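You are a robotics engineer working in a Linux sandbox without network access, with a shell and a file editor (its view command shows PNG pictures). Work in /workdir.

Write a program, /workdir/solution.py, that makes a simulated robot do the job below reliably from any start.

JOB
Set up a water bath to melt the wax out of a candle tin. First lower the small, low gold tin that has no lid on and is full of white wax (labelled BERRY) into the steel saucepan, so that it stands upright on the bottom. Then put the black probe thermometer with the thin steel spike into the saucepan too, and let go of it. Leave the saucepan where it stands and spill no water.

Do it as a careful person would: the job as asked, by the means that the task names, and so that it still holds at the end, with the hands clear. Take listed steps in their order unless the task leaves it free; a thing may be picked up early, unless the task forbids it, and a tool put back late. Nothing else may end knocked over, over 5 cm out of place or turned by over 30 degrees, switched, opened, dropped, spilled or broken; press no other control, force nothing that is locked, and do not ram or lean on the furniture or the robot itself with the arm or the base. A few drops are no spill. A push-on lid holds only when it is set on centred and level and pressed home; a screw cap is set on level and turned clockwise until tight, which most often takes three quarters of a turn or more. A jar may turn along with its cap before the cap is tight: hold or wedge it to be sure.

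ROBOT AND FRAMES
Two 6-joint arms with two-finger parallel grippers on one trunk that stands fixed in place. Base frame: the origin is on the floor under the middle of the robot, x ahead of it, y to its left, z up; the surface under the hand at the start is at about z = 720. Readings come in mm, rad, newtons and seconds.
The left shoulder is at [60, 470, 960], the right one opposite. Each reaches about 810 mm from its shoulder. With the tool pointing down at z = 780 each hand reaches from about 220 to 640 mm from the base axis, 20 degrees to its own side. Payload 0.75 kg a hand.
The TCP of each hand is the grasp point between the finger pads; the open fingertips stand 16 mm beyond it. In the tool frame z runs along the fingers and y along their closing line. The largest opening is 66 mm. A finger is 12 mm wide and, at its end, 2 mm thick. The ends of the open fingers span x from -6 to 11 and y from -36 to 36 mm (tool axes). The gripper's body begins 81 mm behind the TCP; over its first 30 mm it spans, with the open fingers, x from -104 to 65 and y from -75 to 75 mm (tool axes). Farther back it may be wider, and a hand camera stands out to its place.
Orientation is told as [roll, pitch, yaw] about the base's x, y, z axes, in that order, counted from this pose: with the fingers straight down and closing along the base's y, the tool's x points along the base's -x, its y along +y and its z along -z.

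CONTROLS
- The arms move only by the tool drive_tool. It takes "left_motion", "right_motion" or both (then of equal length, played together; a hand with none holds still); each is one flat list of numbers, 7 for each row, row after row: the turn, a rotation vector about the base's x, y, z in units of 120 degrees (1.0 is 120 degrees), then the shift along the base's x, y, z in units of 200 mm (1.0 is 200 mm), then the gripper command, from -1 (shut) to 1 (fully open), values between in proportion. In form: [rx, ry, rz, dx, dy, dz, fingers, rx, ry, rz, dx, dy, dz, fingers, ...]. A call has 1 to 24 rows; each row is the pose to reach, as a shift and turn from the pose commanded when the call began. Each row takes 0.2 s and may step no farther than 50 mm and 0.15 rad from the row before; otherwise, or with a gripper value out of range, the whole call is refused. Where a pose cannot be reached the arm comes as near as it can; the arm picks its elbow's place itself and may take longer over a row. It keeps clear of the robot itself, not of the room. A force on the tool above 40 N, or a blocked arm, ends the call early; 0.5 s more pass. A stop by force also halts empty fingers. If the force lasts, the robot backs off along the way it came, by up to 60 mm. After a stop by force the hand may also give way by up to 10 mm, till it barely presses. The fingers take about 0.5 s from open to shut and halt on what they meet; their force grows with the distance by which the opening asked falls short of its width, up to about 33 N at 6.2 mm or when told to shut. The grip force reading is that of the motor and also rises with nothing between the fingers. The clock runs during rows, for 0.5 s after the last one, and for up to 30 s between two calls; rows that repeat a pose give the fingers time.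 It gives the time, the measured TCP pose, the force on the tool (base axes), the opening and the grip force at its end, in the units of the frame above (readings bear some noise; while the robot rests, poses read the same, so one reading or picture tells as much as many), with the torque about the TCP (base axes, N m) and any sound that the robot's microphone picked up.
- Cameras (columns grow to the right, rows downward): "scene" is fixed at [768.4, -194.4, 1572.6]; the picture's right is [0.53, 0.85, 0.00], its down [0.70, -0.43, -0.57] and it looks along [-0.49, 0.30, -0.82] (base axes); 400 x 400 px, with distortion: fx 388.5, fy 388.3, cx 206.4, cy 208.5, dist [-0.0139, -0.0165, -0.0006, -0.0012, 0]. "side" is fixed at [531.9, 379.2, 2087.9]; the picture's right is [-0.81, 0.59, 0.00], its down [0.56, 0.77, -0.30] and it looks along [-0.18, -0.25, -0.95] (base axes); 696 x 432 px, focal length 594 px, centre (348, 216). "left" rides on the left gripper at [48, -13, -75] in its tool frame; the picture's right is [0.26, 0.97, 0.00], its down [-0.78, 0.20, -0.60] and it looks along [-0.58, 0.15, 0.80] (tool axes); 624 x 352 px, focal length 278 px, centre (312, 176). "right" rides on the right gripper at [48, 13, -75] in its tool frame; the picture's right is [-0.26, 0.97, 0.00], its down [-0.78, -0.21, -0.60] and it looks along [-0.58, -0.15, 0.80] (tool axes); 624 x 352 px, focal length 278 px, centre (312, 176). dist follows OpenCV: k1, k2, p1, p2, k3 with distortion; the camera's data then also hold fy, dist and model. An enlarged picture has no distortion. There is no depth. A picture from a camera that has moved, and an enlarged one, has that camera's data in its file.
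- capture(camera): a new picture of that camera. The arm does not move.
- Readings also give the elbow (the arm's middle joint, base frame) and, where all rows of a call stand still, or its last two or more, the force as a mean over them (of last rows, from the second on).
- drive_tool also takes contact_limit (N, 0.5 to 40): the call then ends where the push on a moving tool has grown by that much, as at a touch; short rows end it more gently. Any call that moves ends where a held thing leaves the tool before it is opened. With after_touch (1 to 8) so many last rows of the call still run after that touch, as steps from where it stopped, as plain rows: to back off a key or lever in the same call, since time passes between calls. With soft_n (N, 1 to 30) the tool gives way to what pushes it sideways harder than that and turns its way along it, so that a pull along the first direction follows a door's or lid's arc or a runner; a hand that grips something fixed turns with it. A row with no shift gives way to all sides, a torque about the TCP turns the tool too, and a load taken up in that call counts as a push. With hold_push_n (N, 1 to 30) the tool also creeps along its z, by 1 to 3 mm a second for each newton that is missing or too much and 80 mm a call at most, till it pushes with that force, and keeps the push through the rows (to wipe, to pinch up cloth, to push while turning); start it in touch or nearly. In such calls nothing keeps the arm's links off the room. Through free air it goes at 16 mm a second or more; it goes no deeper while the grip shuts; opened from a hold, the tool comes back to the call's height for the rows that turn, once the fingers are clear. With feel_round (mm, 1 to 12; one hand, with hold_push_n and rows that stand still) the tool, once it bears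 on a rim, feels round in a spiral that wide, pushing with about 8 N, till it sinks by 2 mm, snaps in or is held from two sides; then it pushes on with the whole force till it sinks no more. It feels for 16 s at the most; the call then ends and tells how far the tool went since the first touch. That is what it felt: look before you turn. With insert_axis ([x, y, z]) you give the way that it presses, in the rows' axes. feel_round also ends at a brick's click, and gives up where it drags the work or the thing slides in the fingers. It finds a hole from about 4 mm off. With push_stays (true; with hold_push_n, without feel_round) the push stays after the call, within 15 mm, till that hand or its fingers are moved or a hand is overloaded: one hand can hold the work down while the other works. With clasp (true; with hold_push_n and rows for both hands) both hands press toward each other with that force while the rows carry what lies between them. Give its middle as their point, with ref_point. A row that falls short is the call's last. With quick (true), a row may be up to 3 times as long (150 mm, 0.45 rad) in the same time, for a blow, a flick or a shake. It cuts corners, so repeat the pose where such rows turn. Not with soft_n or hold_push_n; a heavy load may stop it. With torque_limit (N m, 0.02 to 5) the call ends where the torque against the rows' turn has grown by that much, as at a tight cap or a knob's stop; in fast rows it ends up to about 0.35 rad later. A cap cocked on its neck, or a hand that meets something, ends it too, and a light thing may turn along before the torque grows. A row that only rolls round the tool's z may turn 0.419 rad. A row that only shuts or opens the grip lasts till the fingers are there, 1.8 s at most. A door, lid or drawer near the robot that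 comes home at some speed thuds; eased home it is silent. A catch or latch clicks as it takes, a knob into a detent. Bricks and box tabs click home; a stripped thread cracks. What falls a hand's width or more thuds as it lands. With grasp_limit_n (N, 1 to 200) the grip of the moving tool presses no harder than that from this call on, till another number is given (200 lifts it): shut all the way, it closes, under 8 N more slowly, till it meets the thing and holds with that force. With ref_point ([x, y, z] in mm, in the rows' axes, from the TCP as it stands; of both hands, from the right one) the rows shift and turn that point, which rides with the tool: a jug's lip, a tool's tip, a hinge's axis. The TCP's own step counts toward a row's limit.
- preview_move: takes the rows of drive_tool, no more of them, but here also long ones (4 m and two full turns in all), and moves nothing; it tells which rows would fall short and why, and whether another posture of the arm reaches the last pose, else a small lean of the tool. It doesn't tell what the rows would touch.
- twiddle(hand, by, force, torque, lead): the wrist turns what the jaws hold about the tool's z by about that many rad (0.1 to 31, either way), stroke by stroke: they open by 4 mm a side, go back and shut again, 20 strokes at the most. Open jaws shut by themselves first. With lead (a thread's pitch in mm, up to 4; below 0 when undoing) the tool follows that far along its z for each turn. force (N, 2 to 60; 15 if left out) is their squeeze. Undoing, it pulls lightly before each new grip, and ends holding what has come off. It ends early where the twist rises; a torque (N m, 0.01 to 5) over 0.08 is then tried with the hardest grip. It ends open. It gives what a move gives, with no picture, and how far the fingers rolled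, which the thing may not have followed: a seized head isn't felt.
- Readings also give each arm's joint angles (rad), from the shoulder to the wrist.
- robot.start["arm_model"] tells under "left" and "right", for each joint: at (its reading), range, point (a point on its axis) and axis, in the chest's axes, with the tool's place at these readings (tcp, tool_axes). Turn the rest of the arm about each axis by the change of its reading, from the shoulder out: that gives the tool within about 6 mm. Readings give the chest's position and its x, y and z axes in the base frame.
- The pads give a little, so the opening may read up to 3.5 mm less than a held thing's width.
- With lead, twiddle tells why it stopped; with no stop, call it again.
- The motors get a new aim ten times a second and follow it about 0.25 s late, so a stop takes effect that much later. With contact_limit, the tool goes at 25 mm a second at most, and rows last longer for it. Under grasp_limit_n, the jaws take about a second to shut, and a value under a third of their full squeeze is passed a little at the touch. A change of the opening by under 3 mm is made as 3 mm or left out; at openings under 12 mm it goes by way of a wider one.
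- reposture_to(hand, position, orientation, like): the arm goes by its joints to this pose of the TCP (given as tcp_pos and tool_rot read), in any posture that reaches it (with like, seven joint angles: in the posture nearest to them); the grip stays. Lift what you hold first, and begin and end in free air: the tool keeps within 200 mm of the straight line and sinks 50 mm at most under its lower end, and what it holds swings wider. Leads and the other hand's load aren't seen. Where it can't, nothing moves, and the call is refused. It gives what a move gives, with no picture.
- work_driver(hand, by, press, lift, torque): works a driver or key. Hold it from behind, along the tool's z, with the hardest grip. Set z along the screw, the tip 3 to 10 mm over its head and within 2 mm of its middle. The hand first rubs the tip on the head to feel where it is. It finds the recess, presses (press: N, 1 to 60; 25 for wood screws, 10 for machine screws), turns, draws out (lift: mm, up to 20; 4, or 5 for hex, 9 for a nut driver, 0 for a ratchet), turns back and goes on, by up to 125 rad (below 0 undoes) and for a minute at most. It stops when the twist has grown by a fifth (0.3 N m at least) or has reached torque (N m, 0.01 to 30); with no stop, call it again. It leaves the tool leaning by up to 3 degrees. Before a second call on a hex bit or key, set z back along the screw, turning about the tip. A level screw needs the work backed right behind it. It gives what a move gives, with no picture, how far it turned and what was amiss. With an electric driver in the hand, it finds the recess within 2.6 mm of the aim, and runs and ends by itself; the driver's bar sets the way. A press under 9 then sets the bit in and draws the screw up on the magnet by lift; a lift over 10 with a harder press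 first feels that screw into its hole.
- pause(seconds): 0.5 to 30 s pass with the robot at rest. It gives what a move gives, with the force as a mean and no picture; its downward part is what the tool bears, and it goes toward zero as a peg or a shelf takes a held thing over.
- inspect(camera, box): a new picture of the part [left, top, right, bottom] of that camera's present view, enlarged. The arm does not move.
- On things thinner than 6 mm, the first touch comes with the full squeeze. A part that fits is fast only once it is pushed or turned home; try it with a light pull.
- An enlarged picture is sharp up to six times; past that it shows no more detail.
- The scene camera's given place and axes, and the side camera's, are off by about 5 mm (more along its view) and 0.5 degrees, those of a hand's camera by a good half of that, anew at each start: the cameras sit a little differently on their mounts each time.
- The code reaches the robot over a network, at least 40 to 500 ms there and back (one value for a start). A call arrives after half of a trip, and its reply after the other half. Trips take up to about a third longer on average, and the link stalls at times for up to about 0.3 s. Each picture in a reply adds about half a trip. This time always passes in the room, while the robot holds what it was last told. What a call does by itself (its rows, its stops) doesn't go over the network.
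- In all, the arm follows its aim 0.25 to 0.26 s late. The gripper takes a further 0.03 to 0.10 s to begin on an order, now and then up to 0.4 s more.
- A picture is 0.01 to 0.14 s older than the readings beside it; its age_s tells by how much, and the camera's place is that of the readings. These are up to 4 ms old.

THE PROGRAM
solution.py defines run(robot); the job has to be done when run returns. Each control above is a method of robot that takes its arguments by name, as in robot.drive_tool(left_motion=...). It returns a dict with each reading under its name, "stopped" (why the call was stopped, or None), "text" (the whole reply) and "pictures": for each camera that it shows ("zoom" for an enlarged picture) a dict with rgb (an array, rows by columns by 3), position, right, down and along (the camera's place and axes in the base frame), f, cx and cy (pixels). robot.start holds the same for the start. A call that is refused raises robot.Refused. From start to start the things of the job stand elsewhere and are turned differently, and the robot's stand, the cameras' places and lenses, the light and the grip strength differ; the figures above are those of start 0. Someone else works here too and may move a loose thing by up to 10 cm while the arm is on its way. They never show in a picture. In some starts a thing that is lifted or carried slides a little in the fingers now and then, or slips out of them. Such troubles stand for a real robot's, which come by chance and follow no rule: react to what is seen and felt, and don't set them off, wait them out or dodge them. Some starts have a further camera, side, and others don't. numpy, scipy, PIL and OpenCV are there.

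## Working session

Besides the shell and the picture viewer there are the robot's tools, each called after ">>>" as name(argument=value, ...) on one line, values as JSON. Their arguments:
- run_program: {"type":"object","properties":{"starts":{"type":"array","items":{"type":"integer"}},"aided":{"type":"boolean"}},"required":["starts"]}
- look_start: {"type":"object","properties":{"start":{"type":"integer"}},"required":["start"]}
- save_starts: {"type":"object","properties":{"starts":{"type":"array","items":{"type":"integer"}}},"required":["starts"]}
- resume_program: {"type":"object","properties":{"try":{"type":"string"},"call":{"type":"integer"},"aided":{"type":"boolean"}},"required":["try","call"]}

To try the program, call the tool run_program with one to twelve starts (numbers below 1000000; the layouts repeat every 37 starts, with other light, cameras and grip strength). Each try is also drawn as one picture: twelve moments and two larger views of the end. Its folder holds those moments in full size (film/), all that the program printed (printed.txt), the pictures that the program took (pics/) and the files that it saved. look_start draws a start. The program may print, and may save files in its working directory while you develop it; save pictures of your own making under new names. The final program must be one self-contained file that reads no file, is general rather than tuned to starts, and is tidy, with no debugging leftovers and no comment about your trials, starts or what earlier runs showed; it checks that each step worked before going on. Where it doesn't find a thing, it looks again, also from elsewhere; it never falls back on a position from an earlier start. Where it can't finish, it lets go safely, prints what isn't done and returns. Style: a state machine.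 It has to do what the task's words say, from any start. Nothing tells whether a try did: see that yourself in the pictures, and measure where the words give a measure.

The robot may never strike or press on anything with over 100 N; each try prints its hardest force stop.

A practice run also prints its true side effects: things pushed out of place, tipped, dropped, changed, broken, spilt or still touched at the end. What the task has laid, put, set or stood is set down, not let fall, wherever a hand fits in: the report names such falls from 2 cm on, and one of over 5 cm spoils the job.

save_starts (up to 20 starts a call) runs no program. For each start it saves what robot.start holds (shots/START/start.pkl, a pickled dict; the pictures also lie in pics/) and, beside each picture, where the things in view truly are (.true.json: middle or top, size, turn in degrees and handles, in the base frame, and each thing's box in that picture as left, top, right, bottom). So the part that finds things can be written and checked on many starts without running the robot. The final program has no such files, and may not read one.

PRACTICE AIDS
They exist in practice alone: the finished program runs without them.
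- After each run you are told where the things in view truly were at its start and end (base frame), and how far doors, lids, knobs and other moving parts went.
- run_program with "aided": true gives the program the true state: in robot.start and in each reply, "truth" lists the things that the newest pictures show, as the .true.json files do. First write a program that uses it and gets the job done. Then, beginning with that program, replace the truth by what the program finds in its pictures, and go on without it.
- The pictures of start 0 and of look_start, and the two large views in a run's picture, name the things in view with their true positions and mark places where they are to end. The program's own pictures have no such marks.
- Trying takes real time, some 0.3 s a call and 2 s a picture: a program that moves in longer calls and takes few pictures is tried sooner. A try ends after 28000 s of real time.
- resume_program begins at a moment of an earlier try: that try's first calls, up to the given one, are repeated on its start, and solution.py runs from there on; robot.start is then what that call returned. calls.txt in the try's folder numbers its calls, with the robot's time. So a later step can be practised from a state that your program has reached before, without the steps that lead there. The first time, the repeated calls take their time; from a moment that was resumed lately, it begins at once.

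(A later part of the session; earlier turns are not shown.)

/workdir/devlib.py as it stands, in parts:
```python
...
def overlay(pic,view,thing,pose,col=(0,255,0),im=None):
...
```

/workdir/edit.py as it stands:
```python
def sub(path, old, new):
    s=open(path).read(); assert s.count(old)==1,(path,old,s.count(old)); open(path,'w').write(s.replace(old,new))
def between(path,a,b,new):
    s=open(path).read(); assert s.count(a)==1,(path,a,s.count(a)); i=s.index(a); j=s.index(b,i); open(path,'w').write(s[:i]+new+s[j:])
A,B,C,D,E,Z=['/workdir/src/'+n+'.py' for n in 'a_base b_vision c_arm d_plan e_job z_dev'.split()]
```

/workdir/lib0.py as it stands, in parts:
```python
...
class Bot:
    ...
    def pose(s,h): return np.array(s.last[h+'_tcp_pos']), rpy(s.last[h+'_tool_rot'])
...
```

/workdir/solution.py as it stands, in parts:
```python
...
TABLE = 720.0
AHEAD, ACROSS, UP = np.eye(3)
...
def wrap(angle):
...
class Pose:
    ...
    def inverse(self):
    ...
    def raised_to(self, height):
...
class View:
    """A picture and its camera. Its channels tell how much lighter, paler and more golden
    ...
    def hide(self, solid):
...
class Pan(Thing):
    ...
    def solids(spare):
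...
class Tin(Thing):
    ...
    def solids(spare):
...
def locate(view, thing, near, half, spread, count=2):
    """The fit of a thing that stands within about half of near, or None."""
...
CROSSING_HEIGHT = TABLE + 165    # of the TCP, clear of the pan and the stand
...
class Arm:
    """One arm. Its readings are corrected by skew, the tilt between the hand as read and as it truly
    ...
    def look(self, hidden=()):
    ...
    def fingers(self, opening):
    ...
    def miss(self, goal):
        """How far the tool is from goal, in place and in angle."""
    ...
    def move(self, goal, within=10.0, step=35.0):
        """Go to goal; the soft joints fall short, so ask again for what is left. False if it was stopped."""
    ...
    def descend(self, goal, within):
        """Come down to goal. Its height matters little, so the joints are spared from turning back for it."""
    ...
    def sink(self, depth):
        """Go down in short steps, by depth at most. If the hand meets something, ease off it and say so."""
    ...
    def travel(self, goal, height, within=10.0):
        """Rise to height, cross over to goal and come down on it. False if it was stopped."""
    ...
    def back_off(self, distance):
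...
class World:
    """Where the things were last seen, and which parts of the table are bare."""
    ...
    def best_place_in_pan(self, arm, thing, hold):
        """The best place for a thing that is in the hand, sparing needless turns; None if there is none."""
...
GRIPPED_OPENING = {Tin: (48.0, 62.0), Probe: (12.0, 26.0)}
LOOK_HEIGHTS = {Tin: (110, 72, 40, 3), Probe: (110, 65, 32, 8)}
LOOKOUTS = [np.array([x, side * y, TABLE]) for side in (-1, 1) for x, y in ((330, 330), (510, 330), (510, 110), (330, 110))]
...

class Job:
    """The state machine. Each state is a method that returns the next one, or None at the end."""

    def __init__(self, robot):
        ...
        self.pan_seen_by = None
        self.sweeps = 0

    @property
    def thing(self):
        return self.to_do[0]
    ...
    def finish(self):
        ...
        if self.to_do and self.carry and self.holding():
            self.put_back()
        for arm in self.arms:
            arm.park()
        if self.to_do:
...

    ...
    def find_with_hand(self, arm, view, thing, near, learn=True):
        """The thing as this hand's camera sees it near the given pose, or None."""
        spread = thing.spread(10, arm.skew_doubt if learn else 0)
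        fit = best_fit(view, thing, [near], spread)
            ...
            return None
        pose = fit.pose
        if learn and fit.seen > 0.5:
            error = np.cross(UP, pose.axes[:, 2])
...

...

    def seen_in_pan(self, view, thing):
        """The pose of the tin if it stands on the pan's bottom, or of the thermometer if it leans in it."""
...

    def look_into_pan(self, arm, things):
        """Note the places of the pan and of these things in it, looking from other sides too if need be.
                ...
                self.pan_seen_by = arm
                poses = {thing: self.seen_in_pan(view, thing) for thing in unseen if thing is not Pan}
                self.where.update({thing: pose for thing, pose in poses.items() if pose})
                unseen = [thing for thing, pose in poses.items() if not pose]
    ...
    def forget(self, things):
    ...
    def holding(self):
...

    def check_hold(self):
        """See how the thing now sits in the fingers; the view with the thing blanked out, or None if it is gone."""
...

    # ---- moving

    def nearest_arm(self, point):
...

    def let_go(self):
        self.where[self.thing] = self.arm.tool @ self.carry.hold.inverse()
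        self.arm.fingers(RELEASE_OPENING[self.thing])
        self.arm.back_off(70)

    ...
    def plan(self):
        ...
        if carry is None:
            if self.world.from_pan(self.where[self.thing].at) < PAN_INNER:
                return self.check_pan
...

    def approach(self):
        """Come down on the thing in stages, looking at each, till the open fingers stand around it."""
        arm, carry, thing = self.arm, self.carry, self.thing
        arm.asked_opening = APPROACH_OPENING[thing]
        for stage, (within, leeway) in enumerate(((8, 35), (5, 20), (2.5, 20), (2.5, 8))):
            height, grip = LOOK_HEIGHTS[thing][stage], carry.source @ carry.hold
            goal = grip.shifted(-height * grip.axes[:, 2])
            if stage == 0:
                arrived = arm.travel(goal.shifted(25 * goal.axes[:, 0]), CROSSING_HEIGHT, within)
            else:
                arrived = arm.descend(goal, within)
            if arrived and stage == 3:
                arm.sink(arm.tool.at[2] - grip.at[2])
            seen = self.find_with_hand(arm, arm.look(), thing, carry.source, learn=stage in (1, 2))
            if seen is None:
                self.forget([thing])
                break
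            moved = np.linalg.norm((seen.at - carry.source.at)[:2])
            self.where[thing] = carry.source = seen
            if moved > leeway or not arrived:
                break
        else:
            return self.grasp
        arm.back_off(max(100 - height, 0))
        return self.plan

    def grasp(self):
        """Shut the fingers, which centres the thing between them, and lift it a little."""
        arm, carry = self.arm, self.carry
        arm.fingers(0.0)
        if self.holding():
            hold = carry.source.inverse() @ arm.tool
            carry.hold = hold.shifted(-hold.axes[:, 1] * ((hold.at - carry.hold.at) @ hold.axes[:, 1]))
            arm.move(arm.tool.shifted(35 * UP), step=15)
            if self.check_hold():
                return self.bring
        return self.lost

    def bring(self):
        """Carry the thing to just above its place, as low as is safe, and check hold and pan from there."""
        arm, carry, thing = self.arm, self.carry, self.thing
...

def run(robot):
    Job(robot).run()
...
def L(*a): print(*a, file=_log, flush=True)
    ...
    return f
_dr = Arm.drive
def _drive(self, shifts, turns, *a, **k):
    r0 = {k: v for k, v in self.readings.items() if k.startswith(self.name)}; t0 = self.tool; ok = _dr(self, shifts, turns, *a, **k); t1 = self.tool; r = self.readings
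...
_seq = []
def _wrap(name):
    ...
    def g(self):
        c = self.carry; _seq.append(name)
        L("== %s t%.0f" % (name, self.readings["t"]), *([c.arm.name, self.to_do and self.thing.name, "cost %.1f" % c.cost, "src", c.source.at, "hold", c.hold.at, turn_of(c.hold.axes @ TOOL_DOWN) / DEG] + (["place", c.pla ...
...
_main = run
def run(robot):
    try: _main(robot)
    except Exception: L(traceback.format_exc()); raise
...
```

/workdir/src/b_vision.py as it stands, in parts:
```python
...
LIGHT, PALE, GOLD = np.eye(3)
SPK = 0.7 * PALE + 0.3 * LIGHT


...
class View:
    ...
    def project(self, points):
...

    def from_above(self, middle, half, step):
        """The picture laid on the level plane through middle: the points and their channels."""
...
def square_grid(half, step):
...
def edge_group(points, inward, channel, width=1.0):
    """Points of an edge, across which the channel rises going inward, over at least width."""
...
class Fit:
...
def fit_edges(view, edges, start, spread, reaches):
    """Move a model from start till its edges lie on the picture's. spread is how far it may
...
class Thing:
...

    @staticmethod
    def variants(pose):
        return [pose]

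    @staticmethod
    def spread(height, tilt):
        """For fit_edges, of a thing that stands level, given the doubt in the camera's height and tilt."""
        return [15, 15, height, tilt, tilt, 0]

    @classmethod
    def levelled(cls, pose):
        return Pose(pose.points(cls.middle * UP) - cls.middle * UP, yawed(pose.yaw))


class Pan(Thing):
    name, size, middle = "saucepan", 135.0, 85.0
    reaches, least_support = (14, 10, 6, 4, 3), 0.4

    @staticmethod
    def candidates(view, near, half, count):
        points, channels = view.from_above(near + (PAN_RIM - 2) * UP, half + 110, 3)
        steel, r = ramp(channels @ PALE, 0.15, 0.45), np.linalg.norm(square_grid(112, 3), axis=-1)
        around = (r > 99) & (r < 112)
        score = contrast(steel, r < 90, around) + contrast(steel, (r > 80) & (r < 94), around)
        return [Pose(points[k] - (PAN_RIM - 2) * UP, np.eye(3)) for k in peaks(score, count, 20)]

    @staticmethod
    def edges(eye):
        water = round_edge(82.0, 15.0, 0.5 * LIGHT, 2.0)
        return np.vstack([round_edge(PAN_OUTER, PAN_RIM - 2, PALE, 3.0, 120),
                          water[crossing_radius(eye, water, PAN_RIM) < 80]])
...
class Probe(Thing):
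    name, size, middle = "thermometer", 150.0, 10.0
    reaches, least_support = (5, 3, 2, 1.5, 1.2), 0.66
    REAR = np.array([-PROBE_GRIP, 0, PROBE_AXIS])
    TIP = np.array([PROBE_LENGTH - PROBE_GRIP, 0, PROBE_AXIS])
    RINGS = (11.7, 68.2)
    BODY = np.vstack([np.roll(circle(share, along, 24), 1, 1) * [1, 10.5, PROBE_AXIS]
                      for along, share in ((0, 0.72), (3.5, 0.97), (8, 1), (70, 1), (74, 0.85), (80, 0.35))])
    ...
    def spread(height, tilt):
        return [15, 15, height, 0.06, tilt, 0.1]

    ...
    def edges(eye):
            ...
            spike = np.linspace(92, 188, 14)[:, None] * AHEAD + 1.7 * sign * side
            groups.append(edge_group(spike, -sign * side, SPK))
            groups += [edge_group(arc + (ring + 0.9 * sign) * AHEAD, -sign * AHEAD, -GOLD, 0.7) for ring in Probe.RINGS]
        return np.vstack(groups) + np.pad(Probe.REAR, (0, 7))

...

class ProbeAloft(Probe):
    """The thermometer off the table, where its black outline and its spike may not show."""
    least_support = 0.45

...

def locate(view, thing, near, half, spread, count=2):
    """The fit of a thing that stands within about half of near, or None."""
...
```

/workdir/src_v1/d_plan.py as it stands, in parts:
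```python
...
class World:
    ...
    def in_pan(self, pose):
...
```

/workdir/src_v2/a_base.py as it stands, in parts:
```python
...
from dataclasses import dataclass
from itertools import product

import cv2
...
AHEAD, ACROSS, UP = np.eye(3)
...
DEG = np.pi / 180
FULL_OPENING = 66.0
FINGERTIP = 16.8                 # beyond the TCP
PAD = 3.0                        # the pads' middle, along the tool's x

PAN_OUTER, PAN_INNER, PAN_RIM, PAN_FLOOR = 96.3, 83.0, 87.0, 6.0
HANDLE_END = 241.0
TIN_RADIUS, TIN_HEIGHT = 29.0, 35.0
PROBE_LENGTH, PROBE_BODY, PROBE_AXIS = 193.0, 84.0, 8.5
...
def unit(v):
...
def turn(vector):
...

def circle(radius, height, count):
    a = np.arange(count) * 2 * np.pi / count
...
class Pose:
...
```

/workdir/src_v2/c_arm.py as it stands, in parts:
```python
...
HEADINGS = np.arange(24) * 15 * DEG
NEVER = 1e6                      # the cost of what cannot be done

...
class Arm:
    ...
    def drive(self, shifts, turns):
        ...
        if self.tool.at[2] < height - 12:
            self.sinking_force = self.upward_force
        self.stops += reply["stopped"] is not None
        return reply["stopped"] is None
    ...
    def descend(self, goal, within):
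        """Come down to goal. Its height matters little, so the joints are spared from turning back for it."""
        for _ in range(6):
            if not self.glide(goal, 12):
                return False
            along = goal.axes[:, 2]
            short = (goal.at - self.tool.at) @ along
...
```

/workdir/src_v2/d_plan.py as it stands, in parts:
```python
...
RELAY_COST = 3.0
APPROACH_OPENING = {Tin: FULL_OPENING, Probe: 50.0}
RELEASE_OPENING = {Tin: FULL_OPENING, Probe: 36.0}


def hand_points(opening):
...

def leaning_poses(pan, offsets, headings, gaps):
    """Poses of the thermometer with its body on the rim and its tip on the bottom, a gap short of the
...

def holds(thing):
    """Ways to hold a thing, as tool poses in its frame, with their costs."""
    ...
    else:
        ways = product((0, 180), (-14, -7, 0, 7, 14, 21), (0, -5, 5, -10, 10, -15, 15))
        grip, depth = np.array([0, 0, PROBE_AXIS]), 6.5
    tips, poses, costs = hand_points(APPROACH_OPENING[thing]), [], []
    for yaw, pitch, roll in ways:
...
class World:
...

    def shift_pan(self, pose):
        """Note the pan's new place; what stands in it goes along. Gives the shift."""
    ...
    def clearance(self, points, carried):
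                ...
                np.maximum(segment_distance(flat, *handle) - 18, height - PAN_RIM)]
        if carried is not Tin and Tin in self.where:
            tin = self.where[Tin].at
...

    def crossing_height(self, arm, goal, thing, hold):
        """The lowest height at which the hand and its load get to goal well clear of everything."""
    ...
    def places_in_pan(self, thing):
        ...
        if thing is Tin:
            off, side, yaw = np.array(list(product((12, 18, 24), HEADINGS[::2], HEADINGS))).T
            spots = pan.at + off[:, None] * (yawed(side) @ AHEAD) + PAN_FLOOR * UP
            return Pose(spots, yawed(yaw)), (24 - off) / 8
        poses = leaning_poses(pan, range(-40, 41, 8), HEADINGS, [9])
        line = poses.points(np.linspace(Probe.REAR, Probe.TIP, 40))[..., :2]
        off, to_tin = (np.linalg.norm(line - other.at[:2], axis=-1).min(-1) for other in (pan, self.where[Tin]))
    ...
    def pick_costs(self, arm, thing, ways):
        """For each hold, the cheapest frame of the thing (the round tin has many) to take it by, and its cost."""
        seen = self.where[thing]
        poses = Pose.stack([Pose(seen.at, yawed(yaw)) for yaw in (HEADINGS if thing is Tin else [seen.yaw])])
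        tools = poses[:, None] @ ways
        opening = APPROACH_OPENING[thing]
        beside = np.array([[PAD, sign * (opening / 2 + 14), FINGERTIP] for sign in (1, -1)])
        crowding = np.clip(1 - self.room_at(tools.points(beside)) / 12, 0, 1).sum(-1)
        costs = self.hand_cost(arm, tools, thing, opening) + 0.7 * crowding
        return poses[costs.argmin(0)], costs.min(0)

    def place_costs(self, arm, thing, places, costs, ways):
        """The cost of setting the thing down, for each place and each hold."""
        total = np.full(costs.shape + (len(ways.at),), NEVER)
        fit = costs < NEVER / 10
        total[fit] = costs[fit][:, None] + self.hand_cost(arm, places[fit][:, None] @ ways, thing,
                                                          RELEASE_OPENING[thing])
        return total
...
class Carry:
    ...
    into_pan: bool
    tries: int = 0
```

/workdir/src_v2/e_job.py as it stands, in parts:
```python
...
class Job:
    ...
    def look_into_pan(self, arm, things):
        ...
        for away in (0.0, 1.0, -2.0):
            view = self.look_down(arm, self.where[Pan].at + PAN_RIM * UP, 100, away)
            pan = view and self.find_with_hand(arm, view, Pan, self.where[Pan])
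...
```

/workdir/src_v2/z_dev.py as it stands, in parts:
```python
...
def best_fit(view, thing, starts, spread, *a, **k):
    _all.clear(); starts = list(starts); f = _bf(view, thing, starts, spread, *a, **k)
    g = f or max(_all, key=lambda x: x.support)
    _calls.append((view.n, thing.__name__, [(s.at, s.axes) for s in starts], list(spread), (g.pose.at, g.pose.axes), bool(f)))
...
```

```bash
cd /workdir && cat > e3.py <<'EOF'
from edit import *
# ---- vision
sub(B,"SPK = 0.7 * PALE + 0.3 * LIGHT\n","")
sub(B,'''    def from_above(self''','''    def redness(self, points, blur=1):
        """How red the picture is at these points, or within about blur pixels across."""
        red = cv2.dilate(np.nan_to_num(-self.channels @ GOLD).clip(0, 0.3), np.ones((blur, blur)))
        cells = np.clip(np.round(self.project(points)).astype(int) + 1, 0, np.add(red.shape[::-1], 1))
        return np.pad(red, 1)[cells[..., 1], cells[..., 0]]

    def from_above(self''')
sub(B,'''    reaches, least_support = (5, 3, 2, 1.5, 1.2), 0.66
''','''    reaches, least_support, spike_channel = (5, 3, 2, 1.5, 1.2), 0.58, 0.7 * PALE + 0.3 * LIGHT
''')
sub(B,'''    RINGS = (11.7, 68.2)
''','''    RINGS, BUTTONS = (11.7, 68.2), (20.6, 58.0)
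''')
sub(B,"[15, 15, height, 0.06, tilt, 0.1]","[15, 15, height, 0, tilt, 0.1]")
sub(B,'''    @staticmethod
    def edges(eye):
        """The black body''','''    @classmethod
    def edges(cls, eye):
        """The black body''')
sub(B,'''            groups.append(edge_group(spike, -sign * side, SPK))
            groups += [edge_group(arc + (ring + 0.9 * sign) * AHEAD, -sign * AHEAD, -GOLD, 0.7) for ring in Probe.RINGS]
''','''            groups.append(edge_group(spike, -sign * side, cls.spike_channel))
            for ring in Probe.RINGS:
                groups.append(edge_group(arc + (ring + 0.9 * sign) * AHEAD, -sign * AHEAD, -GOLD, 0.7))
''')
between(B,'''

class ProbeAloft''','''def locate''','''
    @staticmethod
    def shows_buttons(view, pose):
        return view.redness(pose.points(Probe.REAR + [[s, 0, 9] for s in Probe.BUTTONS])).max() > 0.2

    @staticmethod
    def is_aloft(pose):
        return abs(pose.axes[2, 0]) > 0.25


class ProbeAloft(Probe):
    """The thermometer off the table, where it mostly stands out against the pan's steel."""
    least_support, spike_channel = 0.38, 0.7 * PALE - 0.3 * LIGHT

    @staticmethod
    def likeliest(view, poses, count):
        """Of many poses, those whose rings fall on the reddest pixels."""
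        marks = Probe.REAR + [[s, y, z] for s in Probe.RINGS for y, z in ((-6, 6.8), (0, 8.3), (6, 6.8))]
        red = view.redness(poses.points(marks), 3).sum(1)
        return [poses[k] for k in np.argsort(-red)[:count]]


def best_fit(view, thing, starts, spread, least_seen=0.25):
    """The best of the fits from these starting poses, or None if none is borne out by the picture."""
    fits = [fit_edges(view, thing.edges, start, spread, thing.reaches) for start in starts]
    fits = [f for f in fits if f.seen > least_seen and f.support > thing.least_support]
    return max(fits, key=Fit.merit, default=None)


''')
# ---- arm
sub(C,'''            self.sinking_force = self.upward_force
''','''            self.sinking_force = min(self.upward_force, MOST_FRICTION)
''')
sub(C,'''NEVER = 1e6 ''','''MOST_FRICTION = 7.0              # N, of the upward force that is read without any touch
NEVER = 1e6 ''')
sub(C,'''        """Come down to goal. Its height matters little, so the joints are spared from turning back for it."""
        for _ in range(6):
            if not self.glide(goal, 12):
                return False
''','''        """Come down to goal; False if the hand meets something on the way.
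        Its height matters little, so the joints are spared from turning back for it."""
        for _ in range(6):
            if not self.glide(goal, 12) or self.upward_force > MOST_FRICTION + 4:
                return False
''')
# ---- planning
between(D,'''def leaning_poses''','''def holds''','''def half_chord(radius, offset):
    return np.sqrt(radius ** 2 - offset ** 2)


def leaning_poses(pan, offset, heading, run, inside=True, tip_down=True):
    """Poses of the thermometer leaning on the rim, along a line that passes the pan's axis by offset.
    Its low end lies run beyond the rim, on the pan's bottom or else on the table."""
    rim = -half_chord(PAN_LIP, offset) if inside else half_chord(PAN_OUTER, offset)
    end, under_end, under_rim = (Probe.TIP, 2.0, PROBE_AXIS) if tip_down else (Probe.REAR, 6.0, 2.0)
    height = PAN_FLOOR * inside + under_end
    slope = np.arctan2(PAN_RIM - height, run) + np.arcsin(under_rim / np.hypot(PAN_RIM - height, run))
    axes = turn(slope[:, None] * ACROSS) @ yawed(0.0 if tip_down else np.pi)
    foot = np.stack([rim + run, offset, np.full_like(run, height)], -1)
    return Pose(pan.at, yawed(heading)) @ Pose(foot - axes @ end, axes)


def leaning_families(pan):
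    """All the ways in which the thermometer may come to lean on the pan, one array of poses for each kind."""
    for inside, tip_down in product((True, False), repeat=2):
        offset, heading, run = combinations(np.arange(-63, 64, 3.5), np.arange(144) * 2.5 * DEG,
                                            np.arange(115 if tip_down else 55, 172, 4))
        fit = run < half_chord(PAN_LIP, offset) + half_chord(PAN_INNER, offset) if inside else run > 0
        yield leaning_poses(pan, offset[fit], heading[fit], run[fit], inside, tip_down)


''')
sub(A,'''PAN_OUTER, PAN_INNER, PAN_RIM, PAN_FLOOR = 96.3, 83.0, 87.0, 6.0
''','''PAN_OUTER, PAN_LIP, PAN_INNER = 96.3, 87.0, 83.0         # radii
PAN_RIM, PAN_FLOOR = 87.0, 6.0                           # heights
''')
sub(A,'''def circle(''','''def combinations(*choices):
    return [grid.ravel().astype(float) for grid in np.meshgrid(*choices, indexing="ij")]


def circle(''')
sub(D,"(-14, -7, 0, 7, 14, 21), (0, -5","(-35, -25, -14, -7, 0, 7, 14, 21), (0, -5")
sub(D,'''APPROACH_OPENING = {Tin: FULL_OPENING, Probe: 50.0}
RELEASE_OPENING = {Tin: FULL_OPENING, Probe: 36.0}

''','''WIDE_OPENING = {Tin: FULL_OPENING, Probe: 50.0}
NARROW_OPENING = {Tin: FULL_OPENING, Probe: 36.0}


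def approach_opening(thing, pose):
    return (NARROW_OPENING if thing is Probe and Probe.is_aloft(pose) else WIDE_OPENING)[thing]

''')
sub(D,"hand_points(APPROACH_OPENING[thing]), [], []","hand_points(WIDE_OPENING[thing]), [], []")
sub(D,"RELEASE_OPENING[thing])","NARROW_OPENING[thing])")
between(D,'''    def shift_pan''','''        if carried is not Tin''','''    def in_pan(self, thing, pose):
        foot = min(pose.points([Probe.REAR, Probe.TIP]), key=lambda end: end[2]) if thing is Probe else pose.at
        return self.from_pan(foot) < PAN_OUTER

    def shift_pan(self, pose):
        """Note the pan's new place; what stands in it goes along. Gives the shift."""
        shift = pose.at - self.where[Pan].at
        for thing in [thing for thing, known in self.where.items() if self.in_pan(thing, known)]:
            self.where[thing] = self.where[thing].shifted(shift)
        return shift

    def from_overhangs(self, points):
        """How far points are from the stand and the pan's handle, both taken down to the table."""
        pan = self.where[Pan]
        handle = pan.points([[PAN_OUTER + 15, 0, 0], [HANDLE_END - 15, 0, 0]])[:, :2]
        return np.minimum(np.maximum(points[..., 0] - STAND_FRONT, points[..., 2] - STAND_TOP),
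                          np.maximum(segment_distance(points[..., :2], *handle) - 18,
                                     points[..., 2] - pan.at[2] - PAN_RIM))

    def clearance(self, points, carried):
        """How far points are from the stand, the pan and the other thing, all taken down to the table."""
        pan = self.where[Pan]
        flat, height = points[..., :2], points[..., 2] - pan.at[2]
        wall = np.abs(np.linalg.norm(flat - pan.at[:2], axis=-1) - (PAN_OUTER + PAN_INNER) / 2)
        gaps = [self.from_overhangs(points), np.maximum(wall - (PAN_OUTER - PAN_INNER) / 2, height - PAN_RIM)]
''')
sub(D,'''    def crossing_height(''','''    def way_out(self, arm, thing, hold):
        """The least level shift after which nothing overhangs the hand's load."""
        load = arm.tool.points(hold.local(body_points(thing)))
        if self.from_overhangs(load).min() > 12:
            return np.zeros(3)
        shifts = np.pad(square_grid(90, 10).reshape(-1, 2), ((0, 0), (0, 1)))
        tools, loads = Pose(arm.tool.at + shifts, np.tile(arm.tool.axes, (len(shifts), 1, 1))), load + shifts[:, None]
        gap = np.minimum(self.clearance(loads, thing), self.room_at(loads) + 10).min(-1)
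        costs = np.linalg.norm(shifts, axis=1) + 8 * np.maximum(20 - gap, 0) + 5 * arm.strain(tools)
        return shifts[costs.argmin()]

    def crossing_height(''')
sub(D,"np.array(list(product((12, 18, 24), HEADINGS[::2], HEADINGS))).T","combinations((12, 18, 24), HEADINGS[::2], HEADINGS)")
sub(D,'''        poses = leaning_poses(pan, range(-40, 41, 8), HEADINGS, [9])
''','''        offset, heading = combinations(np.arange(-40, 41, 8), HEADINGS)
        poses = leaning_poses(pan, offset, heading, half_chord(PAN_LIP, offset) + half_chord(PAN_INNER - 9, offset))
''')
between(D,'''        """For each hold, the cheapest frame''','''    def place_costs''','''        """For each hold, the cheapest frame of the thing (the round tin has many) to take it by, and its cost.
        The arm errs most along its reach, so the fingers, which barely span the tin, had better close across it."""
        seen = self.where[thing]
        poses = Pose.stack([Pose(seen.at, yawed(yaw)) for yaw in HEADINGS] if thing is Tin else [seen])
        tools, opening = poses[:, None] @ ways, approach_opening(thing, seen)
        beside = np.array([[PAD, sign * (opening / 2 + 14), FINGERTIP] for sign in (1, -1)])
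        crowding = np.clip(1 - self.room_at(tools.points(beside)) / 12, 0, 1).sum(-1)
        costs = self.hand_cost(arm, tools, thing, opening) + 0.7 * crowding
        if thing is Tin:
            costs += np.cos(bearing(tools.axes[..., 1]) - bearing(seen.at - arm.shoulder)) ** 2
        return poses[costs.argmin(0)], costs.min(0)

''')
sub(D,'''    tries: int = 0
''','''    tries: int = 0
    may_press: bool = True       # not so where the thermometer's buttons face down
''')
EOF
python3 e3.py && python3 -c "import devlib"
```

```text
(no output)
```

```bash
cd /workdir && cat > e4.py <<'EOF'
from edit import *
sub(B,'''    @classmethod
    def levelled(cls, pose):
        return Pose(''','''    @staticmethod
    def is_aloft(pose):
        return False

    @classmethod
    def levelled(cls, pose):
        if cls.is_aloft(pose):
            return pose
        return Pose(''')
sub(D,"if thing is Probe and Probe.is_aloft(pose) else","if thing.is_aloft(pose) else")
between(E,'LOOK_HEIGHTS =','class Job','''MOST_SLIDE = {Tin: 10.0, Probe: 4.0}
# The stages of an approach: the hand's height over its grip, how exactly it goes there,
# and how far from where it was expected the thing may then be seen.
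STAGES = {Tin: ((110, 8, 35), (72, 5, 20), (40, 2.5, 20), (21, 2.5, 8), (3, 2.5, 8)),
          Probe: ((110, 8, 35), (65, 5, 20), (32, 2.5, 20), (8, 2.5, 8))}
LOOKOUTS = [np.array([x, side * y, TABLE]) for side in (-1, 1)
            for x, y in ((330, 330), (510, 330), (510, 110), (330, 110))]
MOST_STEPS, MOST_STOPS, MOST_SWEEPS, MOST_DOUBTS = 150, 9, 2, 4


''')
sub(E,"        self.sweeps = 0\n\n    @property","        self.sweeps = 0\n        self.doubts = 0                  # how often a thing was put back as a precaution\n\n    @property")
sub(E,'''            self.put_back()
        for arm''','''            self.put_back()
            self.let_go()
        for arm''')
between(E,'''        spread = thing.spread(10, arm.skew_doubt if learn else 0)''','''        pose = fit.pose
        if learn''','''        if thing.is_aloft(near):
            return self.find_leaning(view, [near])
        spread = thing.spread(10, arm.skew_doubt if learn else 0)
        fit = best_fit(view, thing, [near], spread, least_seen=0.12 if thing is Pan else 0.25)
        if fit is None or fit.support < 0.8:
            other = locate(view, thing, near.at, 110, spread)
            if other and (fit is None or other.support > fit.support + 0.08):
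                fit = other
        if fit is None:
            return None
        if fit.seen < 0.25:              # enough to tell that it has not been moved, but no more
            return near
''')
between(E,'''    def seen_in_pan''','''    def look_into_pan''','''    def find_leaning(self, view, guesses=()):
        """The thermometer where it leans on the pan's rim (or only seems to, and lies beside it), or None."""
        pan = self.where[Pan]
        starts = [pose for poses in leaning_families(pan) for pose in ProbeAloft.likeliest(view, poses, 3)]
        fit = best_fit(view, ProbeAloft, [*guesses, *starts], [6, 6, 5, 0, 0.05, 0.08])
        if fit is None or self.world.in_pan(Probe, fit.pose):
            return fit and fit.pose
        flat = locate(view, Probe, np.append(fit.pose.at[:2], pan.at[2]), 90, Probe.spread(10, 0.03))
        if flat and flat.support > fit.support:
            return Probe.levelled(flat.pose)
        return fit.pose if fit.support > Probe.least_support else None

    def find_tin_in_pan(self, view):
        """The tin if it stands upright on the pan's bottom, or None."""
        bottom = self.where[Pan].at + PAN_FLOOR * UP
        fit = locate(view, Tin, bottom, 60, Tin.spread(5, 0.03), 3)
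        if fit is None or abs(fit.pose.at[2] - bottom[2]) > 10 or fit.pose.axes[2, 2] < np.cos(8 * DEG):
            return None
        return Tin.levelled(fit.pose) if self.world.in_pan(Tin, fit.pose) else None

''')
sub(E,'''                poses = {thing: self.seen_in_pan(view, thing) for thing in unseen if thing is not Pan}
''','''                poses = {thing: self.find_tin_in_pan(view) if thing is Tin else self.find_leaning(view)
                         for thing in unseen if thing is not Pan}
''')
between(E,'''    def check_hold''','''    # ---- moving''','''    def check_hold(self, view):
        """Note how the thing now sits in the fingers and blank it out of the view. False if it was not seen."""
        held = self.arm.tool @ self.carry.hold.inverse()
        starts = [held.shifted(-slide * UP) for slide in (0, 6, 12)]
        if self.thing is Tin:
            fit = best_fit(view, Tin, starts, [4, 4, 4, 0.06, 0.06, 0])
        else:
            fit = best_fit(view, ProbeAloft, starts, [4, 1.5, 3, 0, 0.08, 0.02])
        if fit:
            held = fit.pose
            self.carry.hold = held.inverse() @ self.arm.tool
        for solid in self.thing.solids(3.0):
            view.hide(held.points(solid))
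        return fit is not None

''')
sub(E,'''    def let_go(self):
        self.where[self.thing] = self.arm.tool @ self.carry.hold.inverse()
        self.arm.fingers(RELEASE_OPENING[self.thing])
''','''    def touch_down(self):
        """Sink till the thing is felt to rest or, if it may not be pressed, to just short of its place."""
        arm, carry = self.arm, self.carry
        above = arm.tool.at[2] - (carry.place @ carry.hold).at[2]
        return arm.sink(above + 18 if carry.may_press else above - 5) or not carry.may_press

    def let_go(self):
        self.where[self.thing] = self.arm.tool @ self.carry.hold.inverse()
        self.arm.fingers(NARROW_OPENING[self.thing])
''')
sub(E,"if self.world.from_pan(self.where[self.thing].at) < PAN_INNER:","if self.world.in_pan(self.thing, self.where[self.thing]):")
between(E,'''    def approach(self)''','''def run(robot)''','''    def approach(self):
        """Come down on the thing in stages, looking at each, till the open fingers stand around it."""
        arm, carry, thing = self.arm, self.carry, self.thing
        arm.asked_opening = approach_opening(thing, carry.source)
        for stage, (height, within, leeway) in enumerate(STAGES[thing]):
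            grip = carry.source @ carry.hold
            goal = grip.shifted(-height * grip.axes[:, 2])
            if stage == 0:
                arrived = arm.travel(goal.shifted(25 * goal.axes[:, 0]), CROSSING_HEIGHT, within)
            else:
                arrived = arm.descend(goal, within)
            if arrived and height < 10:
                arm.sink(arm.tool.at[2] - grip.at[2] + 3 * thing.is_aloft(carry.source))
            view = arm.look()
            seen = self.find_with_hand(arm, view, thing, carry.source, learn=stage in (1, 2))
            if seen is None:
                self.forget([thing])
                break
            moved = np.linalg.norm((seen.at - carry.source.at)[:2]) + 40 * abs(wrap(seen.yaw - carry.source.yaw))
            self.where[thing] = carry.source = seen
            carry.may_press = carry.may_press or thing is Tin or Probe.shows_buttons(view, seen)
            if moved > leeway or not arrived:
                break
        else:
            return self.grasp
        arm.back_off(max(100 - height, 0))
        return self.plan if seen else self.recover

    def grasp(self):
        """Shut the fingers, which centres the thing between them, lift it a little and see that it sits deep."""
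        arm, carry, planned = self.arm, self.carry, self.carry.hold
        arm.fingers(0.0)
        if not self.holding():
            return self.lost
        hold = carry.source.inverse() @ arm.tool
        carry.hold = hold.shifted(-hold.axes[:, 1] * ((hold.at - planned.at) @ hold.axes[:, 1]))
        arm.move(arm.tool.shifted(35 * UP), step=15)
        seen = self.check_hold(arm.look())
        if not self.holding():
            return self.lost
        firm = seen and (planned.at - carry.hold.at) @ planned.axes[:, 2] < MOST_SLIDE[self.thing]
        if not firm and self.doubts < MOST_DOUBTS:
            self.doubts += 1
            return self.put_back
        shift = self.world.way_out(arm, self.thing, carry.hold)
        carry.source = carry.source.shifted(shift)
        arm.move(arm.tool.shifted(shift), 6, step=20)
        return self.bring

    def bring(self):
        """Carry the thing to just above its place, as low as is safe, and check hold and pan from there."""
        arm, carry, thing = self.arm, self.carry, self.thing
        carry.tries += 1
        if carry.into_pan:
            carry.place = self.world.best_place_in_pan(arm, thing, carry.hold)
        elif abs(carry.source.at[2] - TABLE) < 15:
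            carry.place = Pose(np.append(carry.place.at[:2], carry.source.at[2]), carry.place.axes)
        if carry.place is None or carry.tries > 3:
            return self.put_back
        goal = (carry.place @ carry.hold).shifted((PAN_RIM + 15 if carry.into_pan else 35) * UP)
        arrived = arm.travel(goal, self.world.crossing_height(arm, goal, thing, carry.hold), 12)
        view = arm.look()
        if not self.holding():
            return self.lost
        self.check_hold(view)
        if not arrived:
            return self.bring
        pan = self.find_with_hand(arm, view, Pan, self.where[Pan]) if carry.into_pan else None
        if pan:
            shift = self.world.shift_pan(pan)
            carry.place = carry.place.shifted(shift)
            return self.set_down if np.linalg.norm(shift) < 25 else self.bring
        if carry.into_pan and self.doubts < MOST_DOUBTS:
            self.doubts, self.pan_seen_by = self.doubts + 2, None
            return self.put_back
        return self.set_down

    def set_down(self):
        """Lower the thing, making up for any slide in the fingers, till it rests."""
        arm, carry, outline = self.arm, self.carry, body_points(self.thing)
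        for _ in range(3):
            goal = carry.place @ carry.hold
            arrived = arm.descend(goal.shifted(10 * UP), 2.5)
            view = arm.look()
            if not self.holding():
                return self.release if arm.miss(goal)[0] < 15 else self.lost
            self.check_hold(view)
            astray = (arm.tool @ carry.hold.inverse()).points(outline) - carry.place.points(outline)
            in_line = np.abs(astray - astray[:, 2].mean() * UP).max() < 7
            if in_line or not arrived:
                break
        resting = not arrived and in_line and astray[:, 2].mean() < 5
        if resting or (arrived and self.touch_down()) or not self.holding():
            return self.release
        arm.move(arm.tool.raised_to(CROSSING_HEIGHT + 20))
        return self.bring

    def put_back(self):
        """Set the thing down where it was taken, to begin afresh."""
        arm, carry = self.arm, self.carry
        carry.place, carry.into_pan = carry.source, self.world.in_pan(self.thing, carry.source)
        goal = (carry.place @ carry.hold).shifted(12 * UP)
        if arm.miss(goal)[0] > 45:
            arm.travel(goal.shifted(25 * UP), CROSSING_HEIGHT + 20)
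        if not self.holding():
            return self.lost
        if arm.descend(goal, 3):
            self.touch_down()
        return self.release

    def release(self):
        self.let_go()
        if self.carry.into_pan:
            return self.check_pan
        arm, thing = self.arm, self.thing
        seen = self.find_with_hand(arm, arm.look(), thing, thing.levelled(self.where.pop(thing)), learn=False)
        if seen:
            self.where[thing] = seen
        return self.plan

    def lost(self):
        """The fingers are empty: the thing has slipped out, or was missed."""
        arm = self.arm
        arm.fingers(NARROW_OPENING[self.thing])
        arm.move(arm.tool.raised_to(CROSSING_HEIGHT))
        self.forget([self.thing])
        return self.recover if self.world.from_pan(arm.tool.at) < PAN_OUTER + self.thing.size else self.search

    def recover(self):
        """See whether the thing has fallen into or against the pan, to take it up and set it down properly."""
        unseen = self.look_into_pan(self.pan_seen_by or self.nearest_arm(self.where[Pan].at), [self.thing])
        self.forget(unseen)
        return self.search if unseen else self.plan

    def check_pan(self):
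        """A step counts as done only when the pan is seen to hold all that it should by now."""
        expected = [Tin] if self.thing is Tin else [Tin, Probe]
        unseen = self.look_into_pan(self.pan_seen_by or self.nearest_arm(self.where[Pan].at), expected)
        if self.thing in unseen:
            self.forget({Pan, self.thing} & set(unseen))
            return self.search
        if not self.world.in_pan(self.thing, self.where[self.thing]):
            return self.plan
        if self.thing is Probe:
            self.to_do = unseen
            return None
        self.to_do.remove(Tin)
        return self.plan


''')
sub(D,"may_press: bool = True       # not so where the thermometer's buttons face down","may_press: bool = False      # it is seen to have no buttons underneath")
sub(Z,'''    r0 = {k''','''    if DROP and _seq[-1] in ("bring", "set_down") and _job[0].thing.__name__ == DROP and _job[0].carry.into_pan and _left[0] >= 0:
        _left[0] -= len(shifts)
        if _left[0] < 0:
            m = len(shifts) + _left[0] + 1; _dr(self, shifts[:m], turns[:m]); L("    TEST OPENING at", self.tool.at); print("test opening at", self.tool.at, "from pan %.0f" % _job[0].world.from_pan(self.tool.at))
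            self.asked_opening = self.opening + 9; _dr(self, np.zeros((1, 3)), np.zeros((1, 3))); self.asked_opening = 0.0; _dr(self, np.zeros((3, 3)), np.zeros((3, 3)))
            return False
    r0 = {k''')
sub(Z,"_dr = Arm.drive\n","_dr = Arm.drive; DROP = None; _left = [0]\n")
sub(Z,"c = self.carry; _seq.append(name)","c = self.carry; _seq.append(name); _job[0] = self")
sub(Z,"    try: _main(robot)","    _left[0] = int(np.random.default_rng(int(robot.start['pictures']['scene']['rgb'].sum())).integers(9, 27))\n    try: _main(robot)")
EOF
python3 e4.py && cat > mk.sh <<'EOF'
#!/bin/bash
cd /workdir; if [ "$1" = final ]; then cat src/[a-y]_*.py > solution.py; else cat src/[a-z]_*.py > solution.py; fi
if [ "$1" = drop ]; then sed -i "s/DROP = None/DROP = \"$2\"/" solution.py; fi
python3 -m py_compile solution.py && wc -l solution.py
EOF
./mk.sh && cat > u18.py <<'EOF'
from devlib import *
import sys
class J(Job):
    def __init__(s): s.world=World(); s.where=s.world.where
for d in sorted(glob.glob('runs/00[78]_start*')):
    D=pickle.load(open(d+'/views.pkl','rb')); P=[c for c in D['calls'] if c[1]=='Pan' and c[5]]
    out=[]
    ns=[c for c in P if any(k[0]==c[0] and k[1]=='Tin' and len(k[2])==1 and k[3][2]==5 for k in D['calls'])]
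    sel=[ns[0],P[-1]] if 'start8' not in d else [c for c in P if c[0] in (40,41,42)]
    for n in sel:
        pic,at,ax,hid=D['views'][n[0]-1]
        v=View(pic,Pose(at,ax),hid); j=J(); j.where[Pan]=Pan.levelled(Pose(*n[4])); t=time.time()
        st=[pose for poses in leaning_families(j.where[Pan]) for pose in ProbeAloft.likeliest(v, poses, 3)]
        fits=[fit_edges(v,ProbeAloft.edges,s,[6, 6, 5, 0, 0.05, 0.08],ProbeAloft.reaches) for s in st]
        out.append(str(np.array([f.support*100*(f.seen>.25) for f in fits]).astype(int).reshape(4,3).max(1))+' %.1fs'%(time.time()-t))
    print(d[5:],*out)
EOF
python3 u18.py
```

```text
1445 solution.py
007_start1 [ 5  6 24 10] 0.5s [77 43 48  9] 0.4s
007_start2 [17  7 17 56] 0.5s [64 37 41 29] 0.4s
007_start3 [ 9  5 17 10] 0.4s [56 46 21  5] 0.5s
007_start4 [6 6 6 6] 0.4s [24 20 34  3] 0.4s
007_start5 [ 4  4 20 19] 0.4s [57 42 25 18] 0.4s
007_start6 [ 9  6 21 33] 0.4s [13 18  1  1] 0.4s
008_start10 [ 6  4 22  5] 0.4s [48 14 45 17] 0.4s
008_start11 [ 1  6 25 23] 0.5s [ 5  1 19 54] 0.5s
008_start12 [ 6  6  5 26] 0.4s [55 16 20 19] 0.4s
008_start13 [13  4 12  8] 0.4s [55 14 32 21] 0.4s
008_start14 [14  8  3 32] 0.5s [51 17 42 55] 0.4s
008_start15 [10  1 17 18] 0.4s [59 24 54 10] 0.4s
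008_start16 [ 6  2 19 14] 0.4s [50 18 27 18] 0.4s
008_start7 [10  5 17 42] 0.5s [52 25 42 12] 0.4s
008_start8 [62 32 34 20] 0.4s [62 32 35 20] 0.4s [68 17 25 11] 0.4s [68 15 25 11] 0.4s [62 34 33 15] 0.4s
008_start9 [ 5  6  6 18] 0.4s [51 31 31 22] 0.4s
```

```bash
cd /workdir && cat > u19.py <<'EOF'
from devlib import *
class J(Job):
    def __init__(s): s.world=World(); s.where=s.world.where
ims=[]
for run,first,fam in (('007_start4',0,0),('007_start6',0,0),('008_start14',0,0),('008_start14',0,3),('007_start2',1,3),('008_start10',0,0)):
    D=pickle.load(open('runs/'+run+'/views.pkl','rb')); P=[c for c in D['calls'] if c[1]=='Pan' and c[5]]
    ns=[c for c in P if any(k[0]==c[0] and k[1]=='Tin' and len(k[2])==1 and k[3][2]==5 for k in D['calls'])]
    n=ns[0] if first else P[-1]
    pic,at,ax,hid=D['views'][n[0]-1]
    v=View(pic,Pose(at,ax),hid); pan=Pan.levelled(Pose(*n[4]))
    st=ProbeAloft.likeliest(v, list(leaning_families(pan))[fam], 3)
    f=max([fit_edges(v,ProbeAloft.edges,s,[6, 6, 5, 0, 0.05, 0.08],ProbeAloft.reaches) for s in st],key=Fit.merit)
    print(run,n[0],len(D['views']),f.support,f.seen)
    ims.append(overlay(pic,v,ProbeAloft,f.pose))
cv2.imwrite('v/a.png',np.vstack([np.hstack(ims[i:i+2]) for i in (0,2,4)]))
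EOF
python3 u19.py
```

```text
007_start4 67 67 0.24709415715442956 0.73
007_start6 48 48 0.13853187536199887 0.84
008_start14 40 40 0.5137511946286533 0.97
008_start14 40 40 0.5581395348837209 0.43
007_start2 28 48 0.562941221450766 1.0
008_start10 40 40 0.48319272057215357 1.0
```

View /workdir/v/a.png

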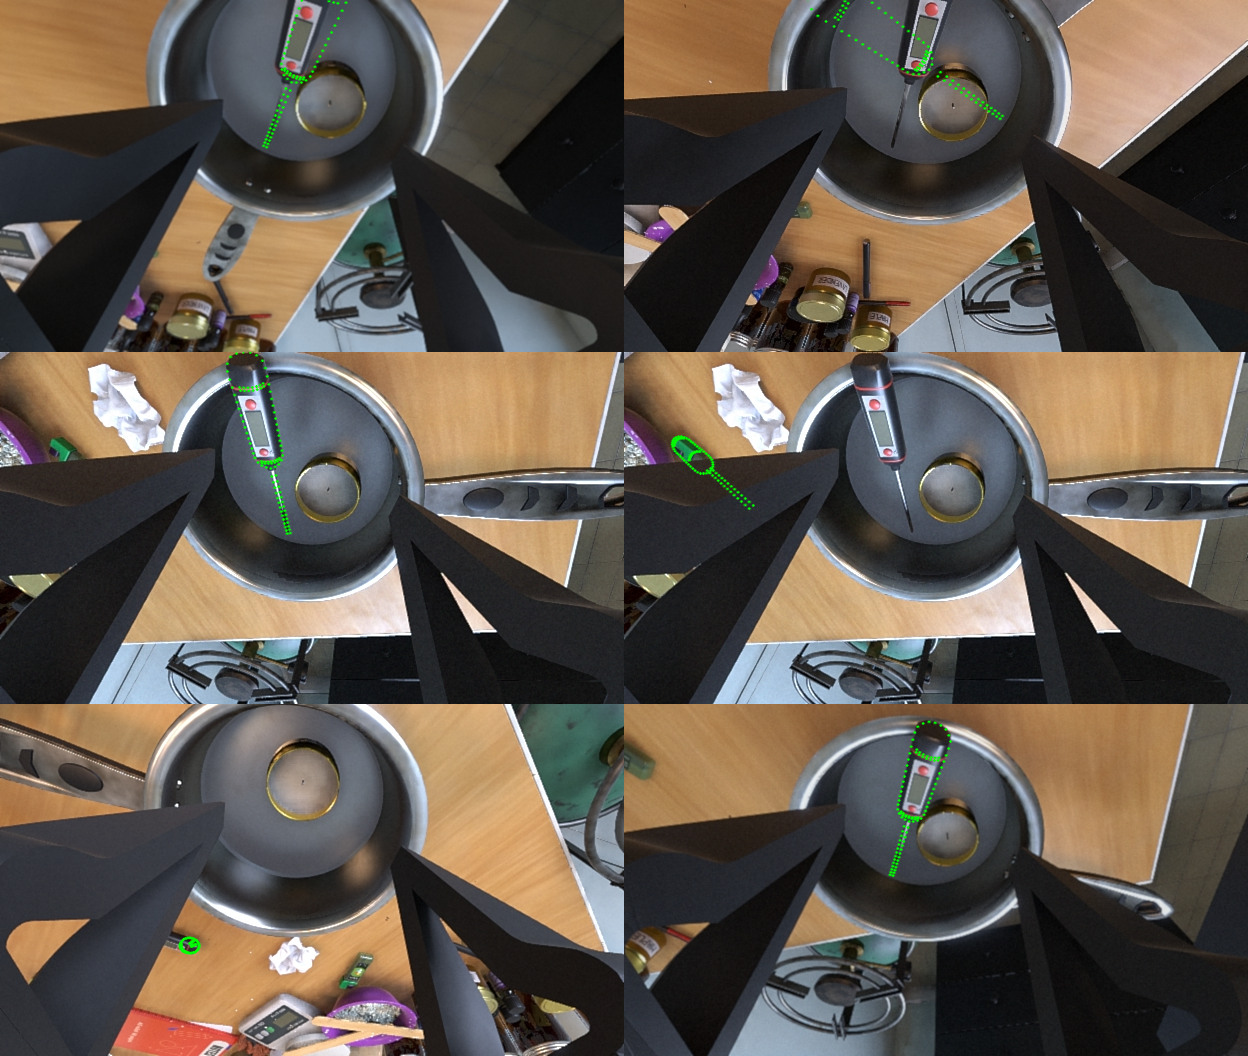

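```bash
cd /workdir && cat > e5.py <<'EOF'
from edit import *
sub(A,"from itertools import product\n","from functools import partial\nfrom itertools import product\n")
sub(B,"    reaches, least_support, spike_channel = (5, 3, 2, 1.5, 1.2), 0.58, 0.7 * PALE + 0.3 * LIGHT\n","    reaches, least_support = (5, 3, 2, 1.5, 1.2), 0.58\n")
sub(B,'''    @classmethod
    def edges(cls, eye):
        """The black body''','''    @staticmethod
    def edges(eye, gleam=0.3):
        """The black body''')
sub(B,"cls.spike_channel))","0.7 * PALE + gleam * LIGHT))")
sub(B,'''    @staticmethod
    def variants(pose):
        return [pose]
''','''    @classmethod
    def models(cls):
        return [cls.edges]

    @staticmethod
    def variants(pose):
        return [pose]
''')
between(B,'class ProbeAloft','def best_fit','''class ProbeAloft(Probe):
    """The thermometer off the table. Against the pan its outline is faint, and its spike dark or bright."""
    least_support = 0.42

    @classmethod
    def models(cls):
        return [partial(cls.edges, gleam=gleam) for gleam in (0.3, -0.3)]

    @staticmethod
    def variants(pose):
        return [pose.shifted(pose.axes @ (x, y, 0)) for x, y in ((0, 0), (-6, 0), (6, 0), (0, -6), (0, 6))]

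    @staticmethod
    def likeliest(view, poses, count):
        """Of many poses, those that are not seen end on and have both rings on red pixels."""
        marks = Probe.REAR + [[s, y, z] for s in Probe.RINGS for y, z in ((-6, 6.8), (0, 8.3), (6, 6.8))]
        red = view.redness(poses.points(marks), 3).reshape(-1, 2, 3).mean(2).min(1)
        red[np.abs(np.sum(unit(poses.at - view.camera.at) * poses.axes[..., 0], -1)) > 0.85] = 0
        return [poses[k] for k in np.argsort(-red)[:count] if red[k] > 0.07]


''')
sub(B,"[fit_edges(view, thing.edges, start, spread, thing.reaches) for start in starts]","[fit_edges(view, edges, start, spread, thing.reaches) for edges in thing.models() for start in starts]")
sub(E,"return self.find_leaning(view, [near])","return self.find_leaning(view, near)")
between(E,"    def find_leaning","        if fit is None or self.world.in_pan",'''    def find_leaning(self, view, guess):
        """The thermometer where it leans on the pan's rim (or only seems to, and lies beside it), or None."""
        pan, spread = self.where[Pan], [6, 6, 5, 0, 0.05, 0.08]
        fit = guess and best_fit(view, ProbeAloft, ProbeAloft.variants(guess), spread)
        if not fit or fit.support < 0.6:
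            starts = [pose for poses in leaning_families(pan) for pose in ProbeAloft.likeliest(view, poses, 3)]
            fit = better(fit, best_fit(view, ProbeAloft, starts, spread, least_seen=0.8))
''')
sub(E,'''            other = locate(view, thing, near.at, 110, spread)
            if other and (fit is None or other.support > fit.support + 0.08):
                fit = other
''','''            fit = better(fit, locate(view, thing, near.at, 110, spread))
''')
sub(B,'''def locate(''','''def better(fit, rival):
    """The fit, unless its rival is clearly better. Either may be None."""
    return rival if fit is None or (rival and rival.support > fit.support + 0.08) else fit


def locate(''')
sub(E,'''                poses = {thing: self.find_tin_in_pan(view) if thing is Tin else self.find_leaning(view)
                         for thing in unseen if thing is not Pan}
''','''                poses = {thing: self.find_tin_in_pan(view) if thing is Tin
                         else self.find_leaning(view, self.where.get(Probe)) for thing in unseen if thing is not Pan}
''')
sub(E,"PAN_RIM * UP, 100, away)","PAN_RIM * UP, 120, away)")
sub(Z,"    g = f or max(_all, key=lambda x: x.support)","    if not starts: L('  no starts'); return f\n    g = f or max(_all, key=lambda x: x.support)")
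EOF
python3 e5.py && sed -i 's/^        fits=.*/        fits=[max([fit_edges(v,m,s,[6, 6, 5, 0, 0.05, 0.08],ProbeAloft.reaches) for m in ProbeAloft.models() for s in S],key=Fit.merit,default=Fit(None,0,0)) for S in st]/; s/^        st=.*/        st=[ProbeAloft.likeliest(v, poses, 3) for poses in leaning_families(j.where[Pan])]/; s/^        out.append.*/        out.append(" ".join("%2d\/%2d"%(f.support*100,min(99,f.seen*100)) if f.pose else "  -  " for f in fits)+" | ")/' u18.py && python3 u18.py
```

```text
007_start1  6/99  5/85   -     -   |  77/92 43/99   -     -   | 
007_start2 13/95  6/96   -   15/78 |  64/90 36/95   -   17/77 | 
007_start3  6/99  5/95   -    7/95 |  56/82 46/85   -   12/70 | 
007_start4  6/99  3/96  7/79 19/56 |   9/99 28/63   -     -   | 
007_start5  8/99  3/86   -     -   |  59/72 31/82   -   18/78 | 
007_start6  5/95  7/99   -     -   |   8/99 26/62   -     -   | 
008_start10  7/99  3/88   -    8/99 |  52/99 32/99 24/84 16/96 | 
008_start11  2/99  6/99   -     -   |   4/99  6/99   -   10/69 | 
008_start12   -     -     -     -   |  56/96 16/99 28/99   -   | 
008_start13 11/85 10/91   -     -   |  55/99 13/97   -     -   | 
008_start14  8/99  9/86   -     -   |  55/97 17/99 23/73 21/77 | 
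008_start15   -     -     -     -   |  59/99 28/99  5/97  4/92 | 
008_start16  5/99  0/82 15/99   -   |  57/99 35/99   -   10/87 | 
008_start7  8/99  6/99   -     -   |  52/94 27/99   -     -   | 
008_start8 62/99 32/99   -     -   |  62/99 32/99   -     -   |  18/99 16/99 21/88 11/91 |  17/99 16/99 21/87 11/91 |  62/99 34/99 16/50  6/80 | 
008_start9   -    3/97   -     -   |  51/96 32/99   -     -   | 
```

```bash
cd /workdir && ./mk.sh
```

```text
1465 solution.py
```

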